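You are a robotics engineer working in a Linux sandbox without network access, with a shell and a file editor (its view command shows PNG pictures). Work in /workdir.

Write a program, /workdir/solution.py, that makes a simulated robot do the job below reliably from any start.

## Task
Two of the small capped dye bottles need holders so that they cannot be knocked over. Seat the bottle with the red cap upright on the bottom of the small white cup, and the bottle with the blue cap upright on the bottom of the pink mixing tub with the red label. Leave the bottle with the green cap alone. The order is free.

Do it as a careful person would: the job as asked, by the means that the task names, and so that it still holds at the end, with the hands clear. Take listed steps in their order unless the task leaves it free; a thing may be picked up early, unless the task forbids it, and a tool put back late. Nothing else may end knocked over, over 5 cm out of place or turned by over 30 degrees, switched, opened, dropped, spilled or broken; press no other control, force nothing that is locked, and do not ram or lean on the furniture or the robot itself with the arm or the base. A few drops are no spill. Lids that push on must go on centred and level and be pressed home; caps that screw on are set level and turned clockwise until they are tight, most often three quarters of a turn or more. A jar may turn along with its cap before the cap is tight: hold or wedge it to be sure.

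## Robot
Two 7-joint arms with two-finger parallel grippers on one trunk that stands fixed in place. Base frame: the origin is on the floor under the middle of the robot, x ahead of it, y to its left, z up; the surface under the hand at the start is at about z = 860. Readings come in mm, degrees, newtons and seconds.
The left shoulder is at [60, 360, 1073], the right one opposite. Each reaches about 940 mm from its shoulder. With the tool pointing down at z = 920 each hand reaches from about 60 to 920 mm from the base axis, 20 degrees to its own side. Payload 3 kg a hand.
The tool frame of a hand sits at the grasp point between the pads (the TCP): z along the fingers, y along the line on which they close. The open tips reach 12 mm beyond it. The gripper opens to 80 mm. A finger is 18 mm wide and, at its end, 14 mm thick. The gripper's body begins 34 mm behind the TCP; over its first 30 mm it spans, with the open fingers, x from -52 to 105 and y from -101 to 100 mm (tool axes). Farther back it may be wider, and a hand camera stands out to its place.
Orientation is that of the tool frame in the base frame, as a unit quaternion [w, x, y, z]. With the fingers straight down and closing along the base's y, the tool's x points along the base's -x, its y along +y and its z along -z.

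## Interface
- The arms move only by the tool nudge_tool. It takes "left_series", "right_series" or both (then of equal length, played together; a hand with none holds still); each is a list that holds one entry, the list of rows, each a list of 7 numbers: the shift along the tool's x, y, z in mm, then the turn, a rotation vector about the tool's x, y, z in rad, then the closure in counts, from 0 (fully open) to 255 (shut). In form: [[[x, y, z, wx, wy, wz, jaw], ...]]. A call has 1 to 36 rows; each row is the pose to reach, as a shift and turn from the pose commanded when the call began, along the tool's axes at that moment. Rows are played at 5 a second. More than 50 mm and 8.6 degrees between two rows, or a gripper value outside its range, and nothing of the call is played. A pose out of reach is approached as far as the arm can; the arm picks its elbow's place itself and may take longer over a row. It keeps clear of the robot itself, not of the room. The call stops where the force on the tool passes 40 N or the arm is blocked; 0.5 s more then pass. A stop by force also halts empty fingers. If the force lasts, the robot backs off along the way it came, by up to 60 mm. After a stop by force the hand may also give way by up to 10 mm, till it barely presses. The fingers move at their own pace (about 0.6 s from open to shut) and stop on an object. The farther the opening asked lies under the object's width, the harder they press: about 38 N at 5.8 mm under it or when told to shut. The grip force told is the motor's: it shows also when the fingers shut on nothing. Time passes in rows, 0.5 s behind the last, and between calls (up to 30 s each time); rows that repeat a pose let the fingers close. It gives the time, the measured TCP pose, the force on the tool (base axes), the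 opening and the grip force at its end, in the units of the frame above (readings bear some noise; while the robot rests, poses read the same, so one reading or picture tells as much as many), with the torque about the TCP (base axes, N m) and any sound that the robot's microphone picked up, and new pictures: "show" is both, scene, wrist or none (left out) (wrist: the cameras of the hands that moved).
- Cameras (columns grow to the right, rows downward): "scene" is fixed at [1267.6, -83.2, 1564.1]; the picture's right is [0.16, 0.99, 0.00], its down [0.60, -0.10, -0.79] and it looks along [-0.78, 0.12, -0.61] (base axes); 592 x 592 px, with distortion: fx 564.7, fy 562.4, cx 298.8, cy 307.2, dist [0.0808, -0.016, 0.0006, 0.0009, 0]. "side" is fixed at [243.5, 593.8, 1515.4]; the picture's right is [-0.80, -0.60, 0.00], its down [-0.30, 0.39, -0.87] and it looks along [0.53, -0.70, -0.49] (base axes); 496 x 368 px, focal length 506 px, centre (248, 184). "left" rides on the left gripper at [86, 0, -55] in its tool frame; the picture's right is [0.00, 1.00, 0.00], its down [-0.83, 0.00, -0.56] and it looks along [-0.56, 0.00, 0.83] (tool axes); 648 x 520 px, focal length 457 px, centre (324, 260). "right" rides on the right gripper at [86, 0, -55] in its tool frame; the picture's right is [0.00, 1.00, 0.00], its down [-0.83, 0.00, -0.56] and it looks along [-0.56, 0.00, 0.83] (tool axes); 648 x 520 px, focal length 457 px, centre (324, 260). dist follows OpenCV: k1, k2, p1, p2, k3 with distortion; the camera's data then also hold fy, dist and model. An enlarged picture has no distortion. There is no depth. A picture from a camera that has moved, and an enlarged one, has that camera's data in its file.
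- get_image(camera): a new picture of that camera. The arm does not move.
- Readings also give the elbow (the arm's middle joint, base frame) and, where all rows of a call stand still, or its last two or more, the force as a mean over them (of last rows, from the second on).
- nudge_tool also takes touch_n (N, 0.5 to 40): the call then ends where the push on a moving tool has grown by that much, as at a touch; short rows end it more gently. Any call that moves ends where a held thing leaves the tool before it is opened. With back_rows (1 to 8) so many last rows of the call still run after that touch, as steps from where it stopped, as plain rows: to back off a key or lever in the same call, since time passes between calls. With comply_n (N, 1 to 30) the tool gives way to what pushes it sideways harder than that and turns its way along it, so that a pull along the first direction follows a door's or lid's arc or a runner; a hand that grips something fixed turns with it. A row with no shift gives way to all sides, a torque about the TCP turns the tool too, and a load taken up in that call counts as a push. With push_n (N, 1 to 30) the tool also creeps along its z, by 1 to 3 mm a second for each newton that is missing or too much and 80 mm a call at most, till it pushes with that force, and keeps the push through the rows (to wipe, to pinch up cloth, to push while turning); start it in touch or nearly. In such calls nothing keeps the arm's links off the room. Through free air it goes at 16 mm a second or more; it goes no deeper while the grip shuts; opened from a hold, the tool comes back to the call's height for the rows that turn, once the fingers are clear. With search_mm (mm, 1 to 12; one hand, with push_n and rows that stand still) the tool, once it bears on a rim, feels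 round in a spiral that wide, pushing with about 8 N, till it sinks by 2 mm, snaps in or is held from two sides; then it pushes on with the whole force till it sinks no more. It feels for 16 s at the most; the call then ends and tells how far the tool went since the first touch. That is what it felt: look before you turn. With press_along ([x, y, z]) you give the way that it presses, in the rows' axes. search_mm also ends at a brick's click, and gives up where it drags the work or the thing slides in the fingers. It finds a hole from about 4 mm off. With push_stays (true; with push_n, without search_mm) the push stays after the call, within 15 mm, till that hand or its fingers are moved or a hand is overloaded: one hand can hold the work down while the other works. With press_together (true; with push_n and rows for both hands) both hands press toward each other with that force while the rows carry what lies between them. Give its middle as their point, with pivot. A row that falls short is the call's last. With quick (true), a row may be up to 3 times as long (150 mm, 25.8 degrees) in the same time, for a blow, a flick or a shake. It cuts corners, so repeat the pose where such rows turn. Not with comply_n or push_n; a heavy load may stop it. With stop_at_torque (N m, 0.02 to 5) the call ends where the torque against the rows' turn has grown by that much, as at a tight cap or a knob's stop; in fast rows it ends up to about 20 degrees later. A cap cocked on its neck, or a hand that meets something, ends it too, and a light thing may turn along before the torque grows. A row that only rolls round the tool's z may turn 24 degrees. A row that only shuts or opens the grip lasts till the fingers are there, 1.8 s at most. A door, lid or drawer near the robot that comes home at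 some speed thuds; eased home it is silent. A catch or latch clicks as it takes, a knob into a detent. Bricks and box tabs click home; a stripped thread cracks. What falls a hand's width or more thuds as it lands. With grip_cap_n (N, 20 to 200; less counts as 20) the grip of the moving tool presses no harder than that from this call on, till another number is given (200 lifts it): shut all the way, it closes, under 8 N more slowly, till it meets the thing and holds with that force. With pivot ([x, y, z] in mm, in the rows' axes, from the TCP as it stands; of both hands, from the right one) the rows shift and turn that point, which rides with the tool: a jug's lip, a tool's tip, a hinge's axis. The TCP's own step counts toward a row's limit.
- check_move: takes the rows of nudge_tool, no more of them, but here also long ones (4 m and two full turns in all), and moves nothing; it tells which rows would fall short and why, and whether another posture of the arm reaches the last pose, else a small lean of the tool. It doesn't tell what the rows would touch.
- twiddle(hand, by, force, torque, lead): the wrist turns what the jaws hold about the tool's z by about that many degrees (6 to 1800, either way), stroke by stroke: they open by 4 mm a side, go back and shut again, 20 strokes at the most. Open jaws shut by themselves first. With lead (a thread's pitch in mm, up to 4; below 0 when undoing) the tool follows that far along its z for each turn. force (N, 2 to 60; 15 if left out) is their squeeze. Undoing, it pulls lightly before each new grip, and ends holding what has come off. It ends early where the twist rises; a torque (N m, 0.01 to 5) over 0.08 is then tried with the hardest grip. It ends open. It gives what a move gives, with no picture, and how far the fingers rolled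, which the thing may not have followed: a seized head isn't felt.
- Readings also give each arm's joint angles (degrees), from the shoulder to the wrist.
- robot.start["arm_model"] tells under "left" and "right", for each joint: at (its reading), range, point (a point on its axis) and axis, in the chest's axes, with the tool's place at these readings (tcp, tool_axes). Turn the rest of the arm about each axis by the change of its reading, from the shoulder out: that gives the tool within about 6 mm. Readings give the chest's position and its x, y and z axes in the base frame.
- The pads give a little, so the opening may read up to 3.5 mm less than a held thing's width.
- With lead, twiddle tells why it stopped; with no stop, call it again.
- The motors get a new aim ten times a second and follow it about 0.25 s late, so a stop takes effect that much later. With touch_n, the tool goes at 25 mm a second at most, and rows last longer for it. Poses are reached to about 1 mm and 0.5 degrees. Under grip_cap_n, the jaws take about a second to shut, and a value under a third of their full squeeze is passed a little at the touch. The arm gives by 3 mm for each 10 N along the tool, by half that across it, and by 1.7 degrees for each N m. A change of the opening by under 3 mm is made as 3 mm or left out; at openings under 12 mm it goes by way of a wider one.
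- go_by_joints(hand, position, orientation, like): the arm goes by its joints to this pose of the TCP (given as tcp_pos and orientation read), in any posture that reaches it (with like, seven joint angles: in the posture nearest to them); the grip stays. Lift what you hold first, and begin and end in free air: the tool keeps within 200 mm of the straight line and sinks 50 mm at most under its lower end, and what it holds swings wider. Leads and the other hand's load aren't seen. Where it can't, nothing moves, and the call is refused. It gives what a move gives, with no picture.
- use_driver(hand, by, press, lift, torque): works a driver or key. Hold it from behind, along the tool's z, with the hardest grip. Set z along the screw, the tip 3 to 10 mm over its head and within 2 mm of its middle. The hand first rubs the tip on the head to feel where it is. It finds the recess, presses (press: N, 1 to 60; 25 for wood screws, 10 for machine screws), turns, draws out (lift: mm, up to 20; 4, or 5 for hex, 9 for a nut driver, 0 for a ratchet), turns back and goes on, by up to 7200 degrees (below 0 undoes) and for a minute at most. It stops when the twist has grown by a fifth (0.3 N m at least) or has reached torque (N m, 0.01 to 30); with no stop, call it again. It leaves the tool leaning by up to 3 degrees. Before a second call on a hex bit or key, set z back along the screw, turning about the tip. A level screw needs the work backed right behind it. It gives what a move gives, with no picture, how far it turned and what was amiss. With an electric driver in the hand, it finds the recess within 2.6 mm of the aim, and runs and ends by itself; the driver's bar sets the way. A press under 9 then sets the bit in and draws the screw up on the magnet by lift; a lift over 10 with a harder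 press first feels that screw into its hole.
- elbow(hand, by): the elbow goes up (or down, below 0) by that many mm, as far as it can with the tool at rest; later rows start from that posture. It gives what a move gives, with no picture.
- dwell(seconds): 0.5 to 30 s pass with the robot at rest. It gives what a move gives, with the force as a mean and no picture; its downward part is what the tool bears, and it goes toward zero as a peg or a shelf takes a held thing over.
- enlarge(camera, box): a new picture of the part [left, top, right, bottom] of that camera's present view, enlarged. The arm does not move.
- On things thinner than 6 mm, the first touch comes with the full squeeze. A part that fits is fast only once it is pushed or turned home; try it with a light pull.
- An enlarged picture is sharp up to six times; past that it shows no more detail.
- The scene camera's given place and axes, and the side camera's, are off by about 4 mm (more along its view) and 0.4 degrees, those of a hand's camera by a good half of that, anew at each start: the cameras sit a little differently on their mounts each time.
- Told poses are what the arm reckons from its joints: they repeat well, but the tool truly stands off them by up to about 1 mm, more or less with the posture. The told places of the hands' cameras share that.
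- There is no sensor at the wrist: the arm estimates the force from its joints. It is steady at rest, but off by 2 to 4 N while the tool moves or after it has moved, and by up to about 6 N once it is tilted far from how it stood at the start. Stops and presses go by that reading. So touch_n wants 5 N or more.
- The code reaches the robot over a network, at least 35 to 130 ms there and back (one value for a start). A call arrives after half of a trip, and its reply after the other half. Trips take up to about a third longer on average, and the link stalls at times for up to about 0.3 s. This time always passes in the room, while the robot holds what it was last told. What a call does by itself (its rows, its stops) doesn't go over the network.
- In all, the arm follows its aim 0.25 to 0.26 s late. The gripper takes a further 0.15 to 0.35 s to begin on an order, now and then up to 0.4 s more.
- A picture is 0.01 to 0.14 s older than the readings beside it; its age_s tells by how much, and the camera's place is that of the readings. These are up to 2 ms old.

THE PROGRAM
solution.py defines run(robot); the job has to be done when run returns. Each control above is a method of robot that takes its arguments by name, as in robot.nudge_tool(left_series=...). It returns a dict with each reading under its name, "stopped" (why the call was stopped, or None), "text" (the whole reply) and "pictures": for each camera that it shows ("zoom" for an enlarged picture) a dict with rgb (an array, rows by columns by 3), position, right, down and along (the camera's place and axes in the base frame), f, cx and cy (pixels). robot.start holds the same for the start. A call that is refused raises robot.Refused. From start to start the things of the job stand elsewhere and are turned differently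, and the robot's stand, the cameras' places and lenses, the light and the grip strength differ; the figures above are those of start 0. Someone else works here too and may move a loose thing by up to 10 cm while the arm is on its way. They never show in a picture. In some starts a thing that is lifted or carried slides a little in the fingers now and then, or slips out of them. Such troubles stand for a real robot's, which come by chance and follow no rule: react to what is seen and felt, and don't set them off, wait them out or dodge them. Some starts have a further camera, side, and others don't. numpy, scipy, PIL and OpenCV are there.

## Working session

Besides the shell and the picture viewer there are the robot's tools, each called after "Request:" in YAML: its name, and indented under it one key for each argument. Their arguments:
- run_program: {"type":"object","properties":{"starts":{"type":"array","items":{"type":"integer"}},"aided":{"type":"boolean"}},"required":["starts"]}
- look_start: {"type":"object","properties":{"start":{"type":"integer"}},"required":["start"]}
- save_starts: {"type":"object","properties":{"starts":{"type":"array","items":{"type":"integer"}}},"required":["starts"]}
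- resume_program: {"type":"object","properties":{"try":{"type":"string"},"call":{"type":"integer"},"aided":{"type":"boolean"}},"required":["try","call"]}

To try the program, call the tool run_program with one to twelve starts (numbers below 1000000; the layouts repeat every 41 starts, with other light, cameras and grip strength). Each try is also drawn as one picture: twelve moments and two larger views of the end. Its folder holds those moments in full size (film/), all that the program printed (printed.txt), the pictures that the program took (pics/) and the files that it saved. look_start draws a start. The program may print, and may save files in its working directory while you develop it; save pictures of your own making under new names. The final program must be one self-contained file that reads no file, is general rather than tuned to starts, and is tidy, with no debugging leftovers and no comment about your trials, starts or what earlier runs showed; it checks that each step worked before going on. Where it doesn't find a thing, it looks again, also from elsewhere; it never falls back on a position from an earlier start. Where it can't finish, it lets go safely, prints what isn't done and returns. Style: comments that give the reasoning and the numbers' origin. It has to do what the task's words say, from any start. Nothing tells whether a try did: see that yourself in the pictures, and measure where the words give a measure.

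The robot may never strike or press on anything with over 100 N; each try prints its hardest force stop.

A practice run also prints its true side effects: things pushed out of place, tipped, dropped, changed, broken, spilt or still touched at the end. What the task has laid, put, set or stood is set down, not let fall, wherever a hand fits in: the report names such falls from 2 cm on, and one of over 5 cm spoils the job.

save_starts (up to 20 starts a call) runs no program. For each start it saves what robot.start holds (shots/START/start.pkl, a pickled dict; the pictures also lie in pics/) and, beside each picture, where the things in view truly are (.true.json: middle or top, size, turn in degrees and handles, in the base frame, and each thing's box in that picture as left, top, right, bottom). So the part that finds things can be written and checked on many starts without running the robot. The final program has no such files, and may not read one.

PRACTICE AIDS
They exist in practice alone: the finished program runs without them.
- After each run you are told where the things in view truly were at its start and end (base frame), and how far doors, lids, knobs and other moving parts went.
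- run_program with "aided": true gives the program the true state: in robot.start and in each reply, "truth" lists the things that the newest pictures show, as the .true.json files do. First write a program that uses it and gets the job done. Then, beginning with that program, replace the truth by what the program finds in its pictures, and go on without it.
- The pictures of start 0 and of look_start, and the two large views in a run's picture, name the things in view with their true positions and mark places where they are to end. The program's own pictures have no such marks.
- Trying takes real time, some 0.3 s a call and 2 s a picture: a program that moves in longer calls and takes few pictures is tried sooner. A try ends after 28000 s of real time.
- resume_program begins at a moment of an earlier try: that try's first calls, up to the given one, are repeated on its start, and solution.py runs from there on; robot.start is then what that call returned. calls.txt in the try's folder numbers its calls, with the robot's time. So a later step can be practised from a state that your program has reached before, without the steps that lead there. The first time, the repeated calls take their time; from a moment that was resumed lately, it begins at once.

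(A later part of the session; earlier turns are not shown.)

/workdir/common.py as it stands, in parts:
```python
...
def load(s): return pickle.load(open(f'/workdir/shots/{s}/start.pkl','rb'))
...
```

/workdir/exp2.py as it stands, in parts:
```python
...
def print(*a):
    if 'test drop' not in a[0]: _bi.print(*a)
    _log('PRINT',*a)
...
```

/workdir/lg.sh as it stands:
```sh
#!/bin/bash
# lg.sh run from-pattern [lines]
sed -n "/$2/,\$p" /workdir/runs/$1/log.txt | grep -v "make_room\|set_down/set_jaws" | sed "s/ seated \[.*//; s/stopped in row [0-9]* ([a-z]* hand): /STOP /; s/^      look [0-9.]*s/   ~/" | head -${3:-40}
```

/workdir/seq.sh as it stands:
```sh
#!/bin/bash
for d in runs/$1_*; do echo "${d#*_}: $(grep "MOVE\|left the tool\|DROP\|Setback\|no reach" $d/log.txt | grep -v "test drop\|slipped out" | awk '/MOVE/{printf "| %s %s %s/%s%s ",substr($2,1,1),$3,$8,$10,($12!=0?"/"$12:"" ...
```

```bash
cd /workdir && ./seq.sh 015 | sed 's/pick\/rise\/rise/L/g; s/pick\/rise/L/g'; ./lg.sh 015_start67 "slipped out" 36 | cut -c1-160; python - <<'EOF'
import pickle,glob,re
for run,n in(('015_start70','tub'),('015_start65','cup'),('015_start66','tub')):
  last=None
  for f in sorted(glob.glob(f'/workdir/runs/{run}/r*.pkl')):
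    r=pickle.load(open(f,'rb')); t=r['all'].get(n); 
    s=(t['centre'],t['yaw']) if t else None
    if s!=last: print(run,f[-8:],r['time_s'],s)
    last=s
EOF
```

```text
start65: | r seat 72/-12 D | r seat 72/0 X(L z980,) | r seat 72/6 | b seat 78/-9 X(L z989,) | b seat 78/-9 D 
start66: | r seat 72/30 D | r seat 72/6 D | r seat 72/0 | b seat 78/-9 D | b lay 72/84 | b stand 72/55 | b seat 77/0 D | b seat 77/0 
start67: | r seat 72/0 X(L z1028,) X(withdraw/rise/rise z1034,) X(the zleft) S! | r seat 72/0 D | r lay 25/94/18 S! | r lay 25/94/18 S! | r lay 25/94/18 | r stand 72/55 | r seat 72/0 X(L z1042,) | r seat 72/0 | b seat 78/3 D | b lay 25/-94/18 nr nr nr | b stand 72/-65 | b seat 77/0 D | b stand 72/55 | b seat 77/0 
start68: | r seat 72/15 D | r stand 44/-65 | r seat 72/0 D | r lay 25/94/18 | r stand 72/55 | r seat 72/0 | b seat 77/0 D | b lay 25/114/18 | b stand 72/55 | b seat 77/0 D nr nr nr | b stand 72/-65 | b stand 72/-65 nr nr nr | b stand 72/-65 | b seat 77/0 
start69: | r seat 72/6 D | r seat 72/6 D | r stand 72/55 | r seat 72/6 | b seat 77/0 D | b seat 77/0 D | b stand 72/55 | b seat 77/0 
start70: | r seat 72/0 D | r seat 72/0 D | b seat 78/-6 D | b seat 77/0 D | b lay 72/74 | b stand 72/55 | b seat 77/0 
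start83: | r seat 72/0 D | r stand 72/55 | r seat 72/0 D | r seat 72/0 | b seat 78/18 D | b seat 78/12 D nr | b lay 25/84/-18 | b stand 72/55 | b seat 77/0 
start85: | r seat 72/0 D | r lay 25/104 | r stand 72/55 | r seat 72/3 D | r stand 72/-65 | r seat 72/3 | b seat 77/0 D | b lay 25/-94 nr | b stand 72/55 | b seat 77/0 D | b stand 72/55 | b seat 77/0 
PRINT Setback with the red bottle: it slipped out of the fingers.
  27.0 n9 r- withdraw/rise/rise left [674, 186, 1034, -51, 24] w0.0 F-0.7 STOP the held thing left the tool; 
PRINT Setback with the red bottle: the left hand fell short (STOP the held thing left the tool; the commanded pose is now the measured one).
  28.6 n10 r- withdraw/rise/rise left [673, 186, 1075, -51, 24] w0.0 F0.0 
  31.2 n11 r5 find left [597, 208, 1150, -16, 0] w79.4 F-0.6 
   ~ cup e1.3/7, tub e3.2/14, blue e2.3/6, red e1.9/6 NEW[670, 200]
MOVE red seat left cost 0 st 72 ang 0 skew 0 [670, 200, 936, -15, 0] [790, 267, 940, -7, 0] 1.0s
  35.6 n12 r6 pick left [670, 200, 1001, -15, 0] w39.4 F-0.4 
   ~ cup e1.3/7, blue e2.5/4, red e0.7/3
  40.6 n13 r7 pick left [671, 202, 936, -15, 0] w39.4 F-0.1 
   ~ red e0.8/3
  42.0 n14 r- pick/set_jaws left [670, 202, 936, -15, 0] w25.4 F0.0 
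  44.1 n15 r- pick/rise left [670, 202, 1024, -15, 0] w25.4 F-0.8 
  45.9 n16 r- pick/rise left [671, 202, 1022, -14, -22] w25.4 F-1.0 
  47.4 n17 r- pick/rise/set_jaws left [671, 202, 1022, -14, -22] w45.3 F-0.4 
DROP red
PRINT Setback with the red bottle: (test drop).
  49.2 n18 r- withdraw/rise/rise left [670, 201, 1075, -14, -21] w45.3 F0.5 
  51.1 n19 r8 find left [594, 222, 1150, -14, 0] w80.0 F-0.1 
   ~ cup e1.7/6, tub e3.3/16, blue e2.5/6, red e1.8/7 NEW[693, 251] lying 34
MOVE red lay left cost 59 st 25 ang 94 skew 18 [679, 242, 879, 52, 0] [689, 405, 879, 60, 0] 1.2s
  57.7 n20 r9 pick left [679, 241, 944, 52, 0] w56.1 F0.0 
   ~ red e3.0/4
  62.4 n21 r10 pick left [680, 243, 879, 53, 0] w56.1 F1.1 
   ~ red e6.2/6 NEW[688, 246] lying 30
PRINT Setback with the red bottle: it isn't between the pads.
  66.0 n22 r- withdraw/rise/rise left [680, 242, 1075, 53, 0] w56.1 F-0.3 
MOVE red lay left cost 64 st 25 ang 94 skew 18 [673, 237, 879, 48, 0] [689, 405, 879, 60, 0] 1.4s
  69.5 n23 r11 pick left [672, 238, 944, 48, 0] w56.1 F-0.8 
   ~ red e3.8/4 NEW[694, 253] lying 34
  74.3 n24 r12 pick left [681, 243, 878, 53, 0] w56.1 F1.4 
   ~ red e6.4/6 NEW[688, 245] lying 32
PRINT Setback with the red bottle: it isn't between the pads.
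  78.0 n25 r- withdraw/rise/rise left [680, 244, 1075, 53, 0] w56.1 F-1.1 
MOVE red lay left cost 62 st 25 ang 94 skew 18 [674, 237, 879, 50, 0] [689, 405, 879, 60, 0] 1.4s
  81.3 n26 r13 pick left [674, 237, 943, 49, 0] w56.1 F-0.5 
015_start70 r001.pkl 1.9 ([703.0, -299.0, 918.0], -66.0)
015_start70 r024.pkl 159.5 ([676.0, -287.0, 918.0], -74.0)
015_start70 r040.pkl 271.4 ([676.0, -286.0, 918.0], -74.0)
015_start65 r001.pkl 1.9 ([643.0, 169.0, 900.0], -106.0)
015_start65 r013.pkl 85.9 ([640.0, 165.0, 900.0], -104.0)
015_start66 r001.pkl 2.1 ([684.0, -372.0, 918.0], -168.0)
015_start66 r017.pkl 142.3 ([720.0, -455.0, 918.0], -166.0)
```

```bash
cd /workdir && grep -B9 -A1 " r24 " runs/015_start70/log.txt | cut -c1-170; echo; grep -A200 "no reach" runs/015_start68/log.txt | grep -v "make_room\|set_jaws" | sed "s/ seated \[.*//; s/stopped in row [0-9]* ([a-z]* hand): /STOP /; s/^      look [0-9.]*s/   ~/" | head -22 | cut -c1-260
```

```text
 147.3 n43 r23 pick right [831, -333, 941, 27, 0] w39.6 F1.2 
      look 0.4s blue e0.5/3 seated []
 149.2 n44 r- pick/set_jaws right [831, -333, 941, 27, 0] w22.4 F1.4 
 151.6 n45 r- pick/rise right [831, -334, 1047, 27, 0] w22.4 F-2.1 
 154.5 n46 r- pick/rise right [749, -336, 1048, -16, -24] w22.1 F-1.9 
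 155.9 n47 r- pick/rise/set_jaws right [749, -335, 1048, -17, -24] w45.2 F-1.4 
DROP blue
PRINT Setback with the blue bottle: (test drop).
 157.3 n48 r- withdraw/rise/rise right [740, -336, 1075, -17, -24] w45.2 F-1.3 
 159.5 n49 r24 find right [752, -336, 1149, 2, 0] w79.9 F-1.6 
      look 1.2s tub e4.7/27 NEW[671, -288], green e1.6/6, blue e1.4/5 NEW[754, -378] lying -29 seated []

   no reach right [705, -554, 877, 165, -39] [767, -559, 934, -16, 55] right hand would fall short: row 7, 8, 9 (row 7: joint 7 at its end (1 is at the shoulder); short by 0.0 mm and 7.0 degrees; another posture of the arm reaches the last pose)
   no reach right [705, -554, 877, 165, -34] [768, -558, 934, -41, 60] right hand would fall short: row 7, 8, 9, 10 (row 7: joint 7 at its end (1 is at the shoulder); short by 1.0 mm and 11.0 degrees; another posture of the arm reaches the last pose)
   no reach right [704, -554, 877, 165, -44] [767, -559, 935, -16, 50] right hand would fall short: row 9 (row 9: joint 7 at its end (1 is at the shoulder); short by 20.0 mm and 0.0 degrees; another posture of the arm reaches the last pose)
MOVE blue stand right cost 44 st 72 ang -65 skew 0 [705, -554, 877, -15, 29] [770, -564, 934, -101, -65] 3.0s
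 373.8 n103 r48 pick right [705, -554, 942, -15, 29] w40.0 F1.0 
   ~ blue e1.7/7
 378.5 n104 r49 pick right [705, -557, 877, -16, 29] w40.0 F0.0 
   ~ blue e1.7/7
 383.6 n106 r50 pick/rise/rise right [706, -556, 1074, -15, 29] w23.0 F-0.2 
   ~ HOLD st 79.6 x -2.0 ang -44.8, err [2.5, -1.1, -12.1] tilt 74/93
 388.1 n107 r51 carry right [695, -507, 1075, 31, -45] w23.0 F0.2 
   ~ HOLD st 79.6 x -2.0 ang -44.8, err [-8.5, -5.8, -6.7] tilt 0/19
 394.8 n108 r- set_down right [695, -508, 954, 32, -45] w23.0 F-0.8 
 397.6 n109 r- set_down right [694, -508, 938, 32, -45] w23.0 F1.7 STOP the force on the tool change
 402.4 n111 r52 set_down/rise/rise right [693, -507, 1075, 32, -45] w40.0 F0.3 
   ~ blue e2.5/6 NEW[662, -530] lying -145
MOVE blue stand right cost 45 st 72 ang -65 skew 0 [635, -548, 877, 35, 29] [691, -513, 934, -73, -65] 2.4s
 409.4 n112 r53 pick right [635, -547, 941, 35, 29] w40.0 F-0.4 
   ~ blue e2.8/8
 413.9 n113 r54 pick right [636, -549, 877, 35, 29] w40.0 F-0.2 
   ~ 
 418.8 n115 r55 pick/rise/rise right [636, -550, 1075, 35, 29] w23.0 F-0.9 
```

```bash
cd /workdir && wc -l src/*.py && cat src/a_head.py src/d_main.py
```

```text
   86 src/a_head.py
  280 src/b_vision.py
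  318 src/c_plan.py
  388 src/d_main.py
 1072 total
"""Seat the red-capped dye bottle in the white cup and the blue-capped one in the pink tub.

The program looks, plans one move of a bottle, makes it and looks again, until each bottle is
seen upright in its holder. Usually one move does it. A bottle that no single grip can take to
its holder is first put on a free spot of the bench, and one that has fallen is stood up there.

Lengths are in mm and angles in degrees, in the base frame unless the tool frame is named.
"""
from collections import namedtuple
from itertools import product

import cv2
import numpy as np
from scipy.spatial.transform import Rotation

BENCH = 860.0                   # height of the bench top, from the robot's description
WORK_AREA = ((450.0, -750.0), (1050.0, 750.0))      # corners of the bench, as far as arms reach
UP = np.array([0.0, 0.0, 1.0])
JOBS = {"red": "cup", "blue": "tub"}
BOTTLES = ("red", "blue", "green")

# Sizes of the things, measured in close pictures of the hand cameras.
BOTTLE_HEIGHT, BODY_RADIUS, CAP_RADIUS = 83.5, 16.5, 10.8
CAP_MIDDLE = 76.0               # height of the cap's middle over the bottle's foot
Holder = namedtuple("Holder", "height foot_radius rim_radius")
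HOLDERS = {"cup": Holder(80.0, 30.5, 38.0), "tub": Holder(115.0, 39.5, 49.5)}
HOLDER_FLOOR = 4.0              # a holder's inner floor lies this far over the bench
LYING = 94.0                    # tilt of a fallen bottle: its thinner cap end dips a little

# All things are round, so a place is the middle of the foot and the axis. A place that a
# bottle is to go to may lie in a holder.
Place = namedtuple("Place", "foot axis holder", defaults=(UP, None))


def ramp(value, low, high):
    """A soft threshold: 0 below low, 1 above high."""
    return np.clip((value - low) / (high - low), 0.0, 1.0)


def length(vectors):
    return np.linalg.norm(vectors, axis=-1)


def unit(vectors):
    return vectors / np.maximum(length(vectors), 1e-9)[..., None]


def direction(heading, tilt):
    """The unit vector that is tilted from the vertical toward a heading."""
    heading, tilt = np.broadcast_arrays(np.radians(heading), np.radians(tilt))
    return np.stack([np.cos(heading) * np.sin(tilt), np.sin(heading) * np.sin(tilt),
                     np.cos(tilt)], axis=-1)


def heading_of(vector):
    return np.degrees(np.arctan2(vector[1], vector[0]))


def grid(*axes):
    """All combinations of the given values, one in each row."""
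    mesh = np.meshgrid(*axes, indexing="ij")
    return np.stack(mesh, axis=-1).reshape(-1, len(axes)).astype(float)


def stands(place):
    return place.axis[2] > 0.99


def middle(place):
    return place.foot + BOTTLE_HEIGHT / 2 * place.axis


def apart(one, other):
    """How far two places differ, at the foot or at a bottle's top."""
    shift = one.foot - other.foot
    return max(length(shift), length(shift + BOTTLE_HEIGHT * (one.axis - other.axis)))


def resting(rows):
    """Feet and axes of things on the bench, for rows of (x, y, heading, tilt). (x, y) is under
    the cap, which is what a search finds first."""
    axes = direction(rows[:, 2], rows[:, 3])
    return np.column_stack([rows[:, :2] - CAP_MIDDLE * axes[:, :2],
                            BENCH + BODY_RADIUS * length(axes[:, :2])]), axes


# ---------------------------------------------------------------------------------------------
# Doing.
# ---------------------------------------------------------------------------------------------

SURE = 0.63                     # things score about 0.85 in a hand's picture, look-alikes under 0.6
LIKELY = 0.5                    # enough for a thing that shows where it is expected
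EMPTY = 15.0                    # jaws that read less than this hold no bottle
SHALLOW = 85.0                  # from this station on, the fingertips hold only 6 mm of the cap
MOVES_PER_BOTTLE = 20

Sighting = namedtuple("Sighting", "doubt camera place")
Load = namedtuple("Load", "hand bottle source pose hold")   # the last three as at the grasp


class Setback(Exception):
    """A step didn't work out. A new look and a new plan may mend it."""


class Stuck(Exception):
    """There is nothing left to try for this bottle."""


def own_side(hand, x, y, z, yaw=0.0):
    """A pose with the fingers straight down, mirrored for the right hand."""
    side = np.sign(SHOULDERS[hand][1])
    return np.array([x, side * y, z, side * yaw, 0.0])


class Worker:
    def __init__(self, robot):
        self.robot, self.reading = robot, robot.start
        self.yaws = dict.fromkeys(SHOULDERS, 0.0)
        self.openings = dict.fromkeys(SHOULDERS, 80.0)
        self.mounts = {hand: mount_offset(robot.start["pictures"][hand], *self.frame(hand),
                                          robot.start[hand + "_width"]) for hand in SHOULDERS}
        self.things = {}            # where the things are believed to be
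        self.doubts = {}            # how many mm that may be off
        self.first_seen = {}        # tells which part of the bench is in use
        self.last_seen = {}         # where to begin looking for a thing that is missing
        self.fresh = set()          # what a hand's camera showed in the latest look
        self.seated = set()
        self.load = self.hold = None
        self.blocked = []           # poses that have proved unfit

    # --- Readings and looks ---

    def frame(self, hand):
        w, x, y, z = self.reading[hand + "_orientation"]
        axes = Rotation.from_quat([x, y, z, w]).as_matrix()
        return np.array(self.reading[hand + "_tcp_pos"]), axes

    def pose(self, hand):
        """The measured pose. The yaw counts on past a half turn, as the last joint does."""
        tcp, axes = self.frame(hand)
        yaw = heading_of(axes[:, 1]) - 90
        self.yaws[hand] = yaw + 360 * round((self.yaws[hand] - yaw) / 360)
        return np.array([*tcp, self.yaws[hand], np.degrees(np.arctan2(-axes[2, 0], -axes[2, 2]))])

    def view(self, camera, with_load=False):
        """A hand's view leaves out its fingers and, unless it is asked for, what they hold."""
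        picture = self.reading["pictures"][camera]
        if camera not in SHOULDERS:
            return View(picture)
        tcp, axes = self.frame(camera)
        blind = [finger(side, self.reading[camera + "_width"]) * (1.2, 1, 1.15) for side in SIDES]
        if self.load and self.load.hand == camera and not with_load:
            blind.append(held_outline(self.hold) * (1, 1.25, 1.1))
        return View(picture, axes @ self.mounts[camera], [tcp + part @ axes.T for part in blind])

    def look(self):
        """Bring what is known up to date from the latest pictures."""
        held = self.load and self.load.bottle
        if held:                    # it may have slid or swung in the fingers
            view, frame = self.view(self.load.hand, with_load=True), self.frame(self.load.hand)
            self.hold = fit_hold(view, held, self.load.hold, *frame) or self.hold
        views = {camera: self.view(camera) for camera in self.reading["pictures"]}
        self.fresh = set()
        for bottle, holder in JOBS.items():
            for _, camera, place in self.locate(holder, views):
                if camera in SHOULDERS and bottle != held and seated(views[camera], bottle, place):
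                    self.seated.add(bottle)
                    self.last_seen[bottle] = place.foot
                    self.things.pop(bottle, None)
        for bottle in BOTTLES:
            if bottle != held and bottle not in self.seated:
                self.locate(bottle, views)

    def locate(self, name, views):
        """Look for a thing on the bench and note its place. Gives all sightings of it."""
        known, sightings = self.things.get(name), []
        for camera, view in views.items():
            score, place = search(view, name, known)
            expected = known and place and apart(place, known) < 20
            if score < (LIKELY if expected else SURE) or (name in BOTTLES and self.inside(place)):
                continue
            # From above, a good fit is off by 1.4 % of the distance at most; at a slant by more.
            # The told place of a fixed camera adds its own error.
            ray = view.eye - place.foot
            doubt = 0.014 * length(ray) / abs(unit(ray)[2]) * (0.85 / score) ** 3
            sightings.append(Sighting(doubt + (0 if camera in SHOULDERS else 8), camera, place))
        if sightings:
            doubt, camera, place = min(sightings, key=lambda sighting: sighting.doubt)
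            # A poorer sighting counts only if it shows that the thing has moved.
            if (not known or doubt < 1.5 * self.doubts[name]
                    or apart(place, known) > doubt + self.doubts[name]):
                self.things[name], self.doubts[name] = place, doubt
                self.first_seen.setdefault(name, place.foot)
                self.last_seen[name] = middle(place)
            if camera in SHOULDERS:
                self.fresh.add(name)
        return sightings

    def inside(self, place):
        return any(length((middle(place) - self.things[name].foot)[:2]) < holder.foot_radius
                   for name, holder in HOLDERS.items() if name in self.things)

    def obstacles(self, bottle):
        return {name: place for name, place in self.things.items() if name != bottle}

    # --- Motions ---

    def rows(self, hand, poses):
        """Poses as rows of nudge_tool: shifts and turns from where the hand is now."""
        tcp, axes = self.frame(hand)
        poses = within_reach(hand, poses)
        turns = Rotation.from_matrix(axes.T @ tool_axes(poses)).as_rotvec()
        jaws = np.full(len(poses), round(255 * (1 - self.openings[hand] / 80)))
        rows = np.column_stack([(poses[:, :3] - tcp) @ axes, turns, jaws])
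        return {hand + "_series": [rows.tolist()]}

    def nudge(self, hand, poses, **options):
        try:
            self.reading = self.robot.nudge_tool(**self.rows(hand, poses), **options)
        except self.robot.Refused as refusal:
            raise Setback(f"a move was refused ({refusal})") from refusal
        if self.load and self.reading[self.load.hand + "_width"] < EMPTY:
            self.last_seen[self.load.bottle], self.load = self.frame(hand)[0], None
            raise Setback("it slipped out of the fingers")

    def move(self, hand, waypoints, speed=180.0, show=None, touch_n=None):
        """Go through the waypoints at that many mm/s and at most 28 degrees/s, easing in and out.
        With touch_n the hand may stop short, at a touch; the result tells whether it did."""
        path = np.vstack([self.pose(hand), waypoints])
        steps = np.diff(path, axis=0)
        spans = np.maximum(length(steps[:, :3]) / speed, length(steps[:, 3:]) / 28) + 1e-3
        times = np.cumsum([0, *spans])
        calls = int(np.ceil(times[-1] / 6))     # 6 s fit into a call and turn less than half round
        for call in range(calls):
            pace = np.ones(int(np.ceil(5 * times[-1] / calls)) + 2)
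            pace[[1, -2]], pace[[0, -1]] = 2 / 3, 1 / 3
            moments = (call + np.cumsum(pace) / pace.sum()) * times[-1] / calls
            poses = np.column_stack([np.interp(moments, times, column) for column in path.T])
            options = {"show": show if call == calls - 1 else None, "touch_n": touch_n}
            self.nudge(hand, poses, **{key: value for key, value in options.items() if value})
            # Poses are reached to about 2 mm and 0.5 degrees.
            short = length(self.pose(hand) - within_reach(hand, poses[-1])) > 6
            stopped = self.reading["stopped"]
            if touch_n and (stopped or short):
                return True
            if short:
                raise Setback(f"the {hand} hand fell short ({stopped or 'out of reach'})")
        if show:
            self.look()
        return False

    def descend(self, hand, pose, show=None):
        """Line up over the pose and go straight down to it. Tells whether something was in the way.
        The force reading is noisy, so a touch counts only when a second try gets no farther."""
        for _ in range(4):
            height = self.pose(hand)[2]
            way = [at_height(pose, max(height - 15, pose[2])), pose]
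            if not self.move(hand, way, 25, show, touch_n=8):
                return False
            if self.pose(hand)[2] > height - 4:
                break
        return True

    def set_jaws(self, hand, opening):
        self.openings[hand] = opening
        self.nudge(hand, [self.pose(hand)] * 2)

    def rise(self, hand, speed=80.0, show=None):
        pose = self.pose(hand)
        self.move(hand, at_height(pose, max(pose[2], TRAVEL)), speed, show)

    def travel(self, hand, pose, show=None):
        """Go to a pose by way of the travelling height."""
        start = self.pose(hand)
        way = [at_height(start, max(start[2], TRAVEL)), at_height(pose, max(pose[2], TRAVEL)), pose]
        self.move(hand, way, 110.0 if self.load else 180.0, show)

    def make_room(self, hand):
        """Park the other hand high up at its own side."""
        other = "left" if hand == "right" else "right"
        parked = own_side(other, 420, 500, 1250)
        if length(self.pose(other) - parked) > 20:
            self.travel(other, parked)

    def can_reach(self, move):
        """Ask the robot whether the joints allow the whole move."""
        over_pick, over_put = at_height(move.pick, TRAVEL), at_height(move.put, TRAVEL)
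        poses = np.vstack([np.linspace(self.pose(move.hand), over_pick, 8)[1:], move.pick,
                           np.linspace(over_pick, over_put, 8), move.put - (0, 0, 6, 0, 0)])
        try:
            reply = self.robot.check_move(**self.rows(move.hand, poses))
        except self.robot.Refused:
            return False
        return "every row is in reach" in reply["text"]

    # --- Steps of the job ---

    def survey(self, x=520.0, y=280.0, z=1330.0, yaw=0.0):
        """Look at the whole bench from high up, with each hand over its own half."""
        for hand in sorted(SHOULDERS, key=lambda hand: self.pose(hand)[2]):     # lower one first
            self.openings[hand] = 80.0
            self.travel(hand, own_side(hand, x, y, z, yaw), show="both")

    def find(self, name):
        """Look round the place where a thing was seen last, then at the bench from all sides."""
        def missing():
            return name not in self.things and name not in self.seated

        for turn in (0, 50, -50) if name in self.last_seen else ():
            if missing():
                spot = self.last_seen[name]
                hand = nearer_hand(spot)
                yaw = heading_of(spot - SHOULDERS[hand]) + turn
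                # From this pose the camera has the spot in the middle of its free view.
                x, y, _ = spot - 80 * direction(yaw, 90)
                self.make_room(hand)
                self.openings[hand] = 80.0
                self.travel(hand, np.array([x, y, 1150, yaw, 0]), show="both")
        for viewpoint in ((520, 280, 1330, 0), (560, 420, 1250, -50), (560, 200, 1250, 40),
                          (430, 200, 1200, -15)):
            if missing():
                self.survey(*viewpoint)
        return not missing()

    def choose(self, bottle, holder):
        """The best move of the bottle that the arm can make and that hasn't failed before."""
        area = area_round(list(self.first_seen.values()))
        for move in plan(self.things[bottle], holder, self.obstacles(bottle), area):
            if all(length(bad - (move.pick, move.put)).min() > 20 for bad in self.blocked):
                self.make_room(move.hand)
                if self.can_reach(move):
                    return move
        raise Stuck("no hand can get it there")

    def pick(self, bottle, move):
        """Take the bottle. It is looked at from just above and again between the open fingers."""
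        hand = move.hand
        self.openings[hand] = opening_for(move.hold, move.skew)
        self.travel(hand, at_height(move.pick, move.pick[2] + 65), show="both")
        if bottle not in self.fresh:
            self.things.pop(bottle, None)
            self.blocked.append(move.pick)
            raise Setback("it doesn't show under the hand")
        found = best_pose(hand, self.things[bottle], move.hold, self.obstacles(bottle),
                          near=move.pick, skew=move.skew)
        if not found or length(found[1][:3] - move.pick[:3]) > 15:
            raise Setback("things don't stand as they did")

        pose = found[1]
        if self.descend(hand, pose, show="wrist"):
            self.blocked.append(move.pick)
            raise Setback("the hand met something on its way down")
        source, (tcp, axes) = self.things[bottle], self.frame(hand)
        miss = (source.foot + station_of(move.hold) * source.axis - tcp) @ axes - PADS
        if length(miss) > 7:        # the pads are 18 mm wide
            raise Setback("it isn't between the pads")

        self.set_jaws(hand, 0.0)
        del self.things[bottle]
        if self.reading[hand + "_width"] < EMPTY:
            raise Setback("the jaws closed on nothing")
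        # The jaws have centred it along their own line.
        self.hold = Hold(move.hold.foot + miss * (1, 0, 1), move.hold.angle)
        self.load = Load(hand, bottle, source, pose, self.hold)
        self.rise(hand, show="wrist")
        if station_of(self.hold) > SHALLOW:
            raise Setback("it has slid down to the fingertips")

    def aim(self, goals, near=None):
        """The best (pose, place) to put the held bottle down, or None. If need be it is put down
        8 degrees askew: it rights itself from more than twice that."""
        for askew in (0, 8, -8):
            hold = Hold(self.hold.foot, self.hold.angle + askew)
            found = best_put(self.load.hand, goals, hold, self.things, near=near)
            if found:
                return found[1:]
        return None

    def carry(self, goals):
        """Take the held bottle over the best goal. Gives the pose to put it down in, once a look
        from there has confirmed it."""
        hand, holder = self.load.hand, goals[0][1].holder
        for _ in range(5):
            found = self.aim([(0, seat_in(holder, self.things))] if holder else goals)
            if not found:
                break
            over, place = found
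            self.travel(hand, at_height(over, TRAVEL), show="both")
            found = self.aim([(0, seat_in(holder, self.things) if holder else place)], near=over)
            if found and length(found[0][:3] - over[:3]) < 15:
                if not holder or holder in self.fresh:
                    return found[0]
                # The holder doesn't show from here, so step back for a wider view.
                x, y, _ = over[:3] - 100 * direction(over[3], 90)
                self.travel(hand, np.array([x, y, 1200, *over[3:]]), show="both")
        raise Setback("there is no clear way to put it down")

    def set_down(self, pose, holder=None):
        """Lower the bottle until it touches, let go and draw the hand straight up."""
        hand, bottle = self.load.hand, self.load.bottle
        if self.descend(hand, at_height(pose, pose[2] + 12)) and self.pose(hand)[2] > pose[2] + 20:
            self.blocked.append(pose)
            raise Setback("it met something on its way down")
        self.move(hand, at_height(pose, max(pose[2] - 6, lowest(pose[4], holder))), 10, touch_n=5)
        tcp, axes = self.frame(hand)
        self.last_seen[bottle], self.load = tcp + axes @ self.hold.foot, None
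        self.set_jaws(hand, OPEN_IN_HOLDER if holder else opening_for(self.hold))
        self.rise(hand, 60, "wrist")

    def withdraw(self):
        """Get both hands clear and empty. A bottle that is still held goes back to its place."""
        for hand in SHOULDERS:
            if self.pose(hand)[2] < TRAVEL - 10:
                self.rise(hand)
        if self.load:
            hand, _, source, pose, _ = self.load
            found = self.aim([(0, source)], near=pose)
            if found:
                pose = found[0]
            else:                   # the pose that it was taken in, as low as it now hangs
                sink = placed(held_outline(self.hold), pose)[:, 2].min() - BENCH
                pose = at_height(pose, max(pose[2] - sink, lowest(pose[4], None)))
            self.travel(hand, at_height(pose, TRAVEL))
            self.set_down(pose)

    def seat(self, bottle, holder):
        """Move the bottle until it is seen upright in its holder."""
        self.blocked.clear()
        for _ in range(MOVES_PER_BOTTLE):
            try:
                self.withdraw()
                if not self.find(holder):
                    raise Stuck(f"no camera shows the {holder}")
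                if not self.find(bottle):
                    raise Stuck(f"no camera shows it on the bench or upright in the {holder}")
                if bottle in self.seated:
                    return
                move = self.choose(bottle, holder)
                self.pick(bottle, move)
                self.set_down(self.carry(move.goals), move.goals[0][1].holder)
            except Setback as setback:
                print(f"Setback with the {bottle} bottle: {setback}.")
        raise Stuck("it didn't get there in the moves allowed")

    def take_stock(self):
        """With empty hands, find all things anew, and so also which bottles are seated."""
        for _ in range(4):
            try:
                self.withdraw()
                self.seated.clear()
                self.survey()
                for name in (*HOLDERS, *BOTTLES):
                    self.find(name)
                return
            except Setback as setback:
                print(f"Setback in looking round: {setback}.")


def run(robot):
    worker, reasons = Worker(robot), {}
    worker.take_stock()
    for _ in range(2):              # a second round mends what was in the way or got disturbed
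        for bottle, holder in JOBS.items():
            try:
                worker.seat(bottle, holder)
                reasons[bottle] = "it didn't show there at the last look"
            except Stuck as reason:
                reasons[bottle] = reason
        worker.take_stock()
        if worker.seated == set(JOBS):
            print("Both bottles stand upright in their holders.")
            return
    for bottle in JOBS.keys() - worker.seated:
        print(f"Not done: the {bottle} bottle isn't in the {JOBS[bottle]}; {reasons[bottle]}.")
```

```bash
cd /workdir && cat src/b_vision.py
```

```text
# ---------------------------------------------------------------------------------------------
# Seeing. A place is scored by projecting the thing's outline and coloured parts into a
# picture. The bench's height is known, so one picture is enough to place a thing on it.
# ---------------------------------------------------------------------------------------------

def marks(heights, radii, spreads, slope=0.0, upright=False, whole=False):
    """Sample points on a round thing, as rows of (height, radius, spread, slope, upright, whole).

    spread is the way round from the side that faces the camera: at 1 or -1 a point is on the
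    silhouette of a wall with that slope, or, on a whole ring, straight behind. An edge through
    the points runs round the thing, or up its wall if they are upright.
    """
    return np.array([(height, radius, spread, slope, upright, whole)
                     for height, radius in zip(*np.broadcast_arrays(heights, radii))
                     for spread in spreads], dtype=float)


FRONT, SIDES = np.linspace(-0.7, 0.7, 5), (-1, 1)
AROUND = np.linspace(-1, 1, 32, endpoint=False)


def bottle_model(colour):
    """Cues as (weight, kind, points). From the foot up: brown glass, a cream label from 12.5 mm,
    a band in the cap's colour from 41 to 47.5 mm, the glass shoulder, the cap."""
    cap = np.vstack([marks([71, 79], CAP_RADIUS, FRONT[1:4]),
                     marks([BOTTLE_HEIGHT], 5, AROUND[::8], whole=True)])
    return [
        (1.0, "edge", marks([BOTTLE_HEIGHT], CAP_RADIUS, AROUND[::2], whole=True)),
        (1.0, "edge", marks([70, 75, 80], CAP_RADIUS, SIDES, upright=True)),
        (1.0, "edge", marks([10, 20, 30, 40, 48], BODY_RADIUS, SIDES, upright=True)),
        (2.0, "edge", marks([0, 12.5, 41, 47.5], BODY_RADIUS, FRONT)),
        (2.0, colour, cap),
        *((-4.0, other, cap) for other in BOTTLES if other != colour),  # else they are all alike
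        (0.5, colour, marks([44], BODY_RADIUS, FRONT)),
        (1.0, "glass", marks([7, 52], BODY_RADIUS, FRONT[1:4])),
        (1.0, "pale", marks([19, 33], BODY_RADIUS, FRONT)),
        (-1.0, colour, np.vstack([marks([72, 82], CAP_RADIUS + 5, SIDES),
                                  marks([19, 33], BODY_RADIUS, FRONT[1:4])])),
    ]


def cap_model(colour):
    """Cues for the cap's top alone: the rest of a bottle in a holder is hidden or in the dark."""
    top = [BOTTLE_HEIGHT]
    return [
        (1.0, "edge", marks(top, CAP_RADIUS, AROUND, whole=True)),
        (1.0, colour, marks(top, [3, 7], AROUND[::4], whole=True)),
        (-1.0, colour, marks(top, CAP_RADIUS + 5, (-1, -0.8, -0.6, 0.6, 0.8), whole=True)),
    ]


def holder_model(holder, colour):
    """Cues for the rim, the outline of the wall and the colour of the inside."""
    slope = (holder.rim_radius - holder.foot_radius) / holder.height

    def wall(shares, spreads, **more):
        heights = holder.height * np.array(shares)
        return marks(heights, holder.foot_radius + slope * heights, spreads, slope, **more)

    return [
        (4.0, "edge", wall([1.0], AROUND, whole=True)),
        (1.0, "edge", wall([0.2, 0.4, 0.6, 0.8], SIDES, upright=True)),
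        (1.0, "edge", wall([0.0], np.linspace(-0.9, 0.9, 9))),
        (2.0, colour, marks(holder.height, holder.rim_radius * np.array([0.4, 0.8]),
                            AROUND[::4], whole=True)),
    ]


MODELS = {name: bottle_model(name) for name in BOTTLES}
MODELS["cup"] = holder_model(HOLDERS["cup"], "white")
MODELS["tub"] = holder_model(HOLDERS["tub"], "pink")


class View:
    """One picture with its camera. blind holds the corners of near things that block the view."""

    def __init__(self, picture, offset=0.0, blind=()):
        self.camera = picture
        self.eye = np.asarray(picture["position"], dtype=float) + offset
        self.axes = np.column_stack([picture["right"], picture["down"], picture["along"]])
        self.clear = np.ones(picture["rgb"].shape[:2], np.uint8)
        for points in blind:
            outline = np.round(np.column_stack(self.project(points))).astype(np.int32)
            cv2.fillConvexPoly(self.clear, cv2.convexHull(outline), 0)
        self.levels = {}

    def project(self, points):
        local = (points - self.eye) @ self.axes
        depth = np.maximum(local[..., 2], 1.0)
        x, y = local[..., 0] / depth, local[..., 1] / depth
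        if "dist" in self.camera:
            k1, k2, p1, p2, k3 = self.camera["dist"]
            r2 = np.minimum(x * x + y * y, 2.0)     # the lens formula fails far off the picture
            gain = 1 + r2 * (k1 + r2 * (k2 + r2 * k3))
            x, y = (x * gain + 2 * p1 * x * y + p2 * (r2 + 2 * x * x),
                    y * gain + p1 * (r2 + 2 * y * y) + 2 * p2 * x * y)
        return (self.camera["cx"] + self.camera["f"] * x,
                self.camera["cy"] + self.camera.get("fy", self.camera["f"]) * y)

    def maps(self, shrink):
        """How much each pixel looks like each kind of cue, in the picture shrunk that often."""
        if shrink not in self.levels:
            rgb = cv2.resize(self.camera["rgb"].astype(np.float32), None, fx=1 / shrink,
                             fy=1 / shrink, interpolation=cv2.INTER_AREA)
            # In logarithms shade is an offset that drops out; the 8 calms the grain in the dark.
            log = np.log(cv2.GaussianBlur(rgb, (0, 0), 0.7) + 8)
            warm = log[..., 0] - log[..., 2]
            magenta = log[..., 0] + log[..., 2] - 2 * log[..., 1]
            # The limits lie between the (warm, magenta) values of the materials:
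            # red (1.1, 1.0), blue (-0.7, -0.3), green (0.5, -0.8), pink (0.3, 0.4),
            # brown glass (0.9, 0.1), bare bench (0.4, 0), label (0.2, 0), white cup (0.05, 0).
            plain = 1 - ramp(np.abs(magenta), 0.25, 0.5)
            maps = {"red": ramp(magenta, 0.3, 0.6) * ramp(warm, 0.4, 0.7),
                    "blue": ramp(-warm, 0.05, 0.25),
                    "green": ramp(-magenta, 0.3, 0.55) * ramp(warm, 0.1, 0.3),
                    "pink": ramp(magenta, 0.05, 0.2) * (1 - ramp(warm, 0.7, 1.0)),
                    "glass": plain * ramp(warm, 0.45, 0.75),
                    "pale": plain * (1 - ramp(np.abs(warm), 0.45, 0.75)),
                    "white": (1 - ramp(np.abs(magenta), 0.12, 0.25))
                    * (1 - ramp(np.abs(warm), 0.2, 0.6))}
            # An edge is kept as its doubled angle, so its sign doesn't matter and texture sums
            # to nothing. Steps well over 3 % a pixel count fully, grain hardly at all.
            smooth = cv2.GaussianBlur(log, (0, 0), 0.8)
            gx, gy = cv2.Sobel(smooth, -1, 1, 0) / 8, cv2.Sobel(smooth, -1, 0, 1) / 8
            xx, yy, xy = (gx * gx).mean(2), (gy * gy).mean(2), (gx * gy).mean(2)
            total = xx + yy + 0.03 ** 2
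            maps["cos"], maps["sin"] = (yy - xx) / total, -2 * xy / total
            self.levels[shrink] = maps
        return self.levels[shrink]

    def shrink_for(self, point, grain):
        """How often to shrink the picture so that a pixel spans about grain mm at the point."""
        pixel = max((point - self.eye) @ self.axes[:, 2], 50.0) / self.camera["f"]
        return float(2 ** (np.round(2 * np.log2(max(grain / pixel, 1.0))) / 2))

    def sample(self, kind, shrink, u, v):
        u, v = ((np.clip(a, -99, 9999) / shrink - 0.5).astype(np.float32) for a in (u, v))
        return cv2.remap(self.maps(shrink)[kind], u, v, cv2.INTER_LINEAR)

    def shows(self, u, v):
        u, v = (np.clip(a, -99, 9999).astype(np.float32) for a in (u, v))
        return cv2.remap(self.clear, u, v, cv2.INTER_NEAREST) > 0

    def edge_fit(self, points, along, shrink):
        """Near 1 where the picture has an edge through these points in these directions."""
        (u, v), (u2, v2) = self.project(points), self.project(points + along)
        doubled = 2 * np.arctan2(v2 - v, u2 - u)
        return (self.sample("cos", shrink, u, v) * np.cos(doubled)
                + self.sample("sin", shrink, u, v) * np.sin(doubled))

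    def score(self, model, feet, axes, grain, shown=0.6):
        """From 0 to 1, how well the model fits the picture at each of these places. Hidden parts
        don't count against a place, as long as that share of the thing is shown."""
        if len(feet) > 4000:        # in parts, to bound the memory
            parts = [slice(k, k + 4000) for k in range(0, len(feet), 4000)]
            return np.concatenate([self.score(model, feet[part], axes[part], grain, shown)
                                   for part in parts])
        shrink = self.shrink_for(feet.mean(0), grain)
        feet, axes = feet[:, None], axes[:, None]
        eye_height = ((self.eye - feet) * axes).sum(-1)
        toward = self.eye - feet - eye_height[..., None] * axes
        eye_reach, toward = np.maximum(length(toward), 1e-3), unit(toward)
        across = np.cross(axes, toward)
        earned = seen = possible = 0.0
        for weight, kind, points in model:
            height, radius, spread, slope, upright, whole = points.T
            radius_at_eye = radius + slope * (eye_height - height)
            silhouette = np.arccos(np.clip(radius_at_eye / eye_reach, -1, 1))
            angle = (spread * np.where(whole, np.pi, silhouette))[..., None]
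            outward = np.cos(angle) * toward + np.sin(angle) * across
            at = feet + height[:, None] * axes + radius[:, None] * outward
            u, v = self.project(at)
            visible = self.shows(u, v) & ((whole > 0) | (silhouette > 0.3))
            if kind == "edge":
                along = np.where(upright[:, None], axes + slope[:, None] * outward,
                                 np.cross(axes, outward))
                fit = self.edge_fit(at, along, shrink)
            else:
                fit = self.sample(kind, shrink, u, v)
            earned = earned + weight * (fit * visible).mean(1)
            if weight > 0:
                seen, possible = seen + weight * visible.mean(1), possible + weight
        return earned / np.maximum(seen, shown * possible)


def climb(score, start, steps):
    """Improve a row of parameters by trying its neighbours, with ever shorter steps in ever
    finer pictures. Gives the score and the row."""
    moves = grid(*[(0, -step, step) if step else (0,) for step in steps])
    best, value = np.array(start, dtype=float), -1.0
    for size, grain in ((1.0, 2.0), (0.5, 1.2), (0.25, 0.8), (0.125, 0.8)):
        for _ in range(4):
            scores = score(best + size * moves, grain)
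            best, value = best + size * moves[scores.argmax()], scores.max()
            if scores.argmax() == 0:
                break
    return value, best


def search(view, name, known):
    """The score and the best place for a thing, round its known place or else on all the bench."""
    def score(rows, grain, shown=0.6):
        return view.score(MODELS[name], *resting(rows), grain, shown)

    def strict(rows, grain):
        """A cap at the picture's edge would fit any bottle that lies out of sight behind it."""
        return score(rows, grain, 0.6 if name in HOLDERS else 0.85)

    steps = {0: (3, 3, 0, 0), LYING: (3, 3, 6, 0)}
    found, (low, high) = [], WORK_AREA
    if known:
        tilt = 0 if stands(known) else LYING
        x, y, _ = known.foot + CAP_MIDDLE * known.axis
        found.append(climb(score, (x, y, heading_of(known.axis), tilt), steps[tilt]))
        # It may have been moved by 10 cm; the cap of a bottle that fell lies farther off still.
        low, high = known.foot[:2] - 180, known.foot[:2] + 180
    spots = np.stack(np.meshgrid(*map(np.arange, low, high, (4.0, 4.0))), axis=-1)
    for tilt in (0,) if name in HOLDERS else (0, LYING):
        # Only spots whose rim is in the picture, or whose cap has the colour, are worth scoring.
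        height = HOLDERS[name].height if name in HOLDERS else CAP_RADIUS if tilt else CAP_MIDDLE
        u, v = view.project(np.insert(spots, 2, BENCH + height, axis=-1))
        if name in HOLDERS:
            worth = (0 < u) & (u < view.clear.shape[1]) & (0 < v) & (v < view.clear.shape[0])
        else:
            worth = view.sample(name, 1.0, u, v) > 0.4
        if not worth.any():
            continue
        headings = range(0, 360, 12) if tilt else [0]
        rows = np.array([(*spot, heading, tilt) for spot in spots[worth] for heading in headings])
        scores, feet = strict(rows, 2.5), resting(rows)[0]
        for _ in range(3):          # the coarse winner isn't always the fine one
            first = scores.argmax()
            found.append(climb(strict, rows[first], steps[tilt]))
            scores[length(feet - feet[first]) < (30 if tilt else 12)] = -1
    if not found:
        return 0.0, None
    value, row = max(found, key=lambda entry: entry[0])
    return value, Place(*(part[0] for part in resting(row[None])))


def seated(view, bottle, holder_place):
    """Whether the bottle's cap shows in its holder, where that of an upright bottle would be."""
    model = cap_model(bottle)

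    def score(shifts, grain):
        feet = holder_place.foot + np.insert(shifts, 2, HOLDER_FLOOR, axis=1)
        return view.score(model, feet, np.tile(UP, (len(feet), 1)), grain)

    shifts = grid(*2 * [np.arange(-44, 45, 2)])
    value, shift = climb(score, shifts[score(shifts, 1.5).argmax()], (1.5, 1.5))
    # A cap scores about 0.9, an empty holder under 0.45. A bottle that leans on the wall has its
    # cap farther out than an upright one can.
    return value > 0.65 and length(shift) < HOLDERS[JOBS[bottle]].foot_radius - BODY_RADIUS - 2


def mount_offset(picture, tcp, axes, opening):
    """How far a hand's camera truly sits from its told place, in the tool frame.

    The fingers are always in its picture, at a known place. The seams between their black pads
    and their white backs stand out in any light, so the offset is the one that lines them up.
    """
    points, along = [], []
    for side, share in product(SIDES, np.linspace(0.1, 0.9, 6)):
        # The seam along the finger, the one across it and the tip's edge, from the pad's face.
        for x, out, z in ((9, 9.9, 13 * share - 4.5), (9 - 17 * share, 9, -4.5),
                          (8.4, 2 + 10 * share, 11)):
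            points.append((x, side * (opening / 2 + out), z))
        along += [(0, 0, 1), (1, 0, 0), (0, 1, 0)]
    points, along = tcp + np.array(points) @ axes.T, np.array(along) @ axes.T
    view = View(picture)

    def score(offsets, grain):
        return view.edge_fit(points - (offsets @ axes.T)[:, None], along,
                             view.shrink_for(tcp, grain / 3)).mean(1)

    offsets = grid(*3 * [np.arange(-10, 11)])
    value, offset = climb(score, offsets[score(offsets, 2.0).argmax()], (1, 1, 1))
    return offset if value > 0.6 else np.zeros(3)
```

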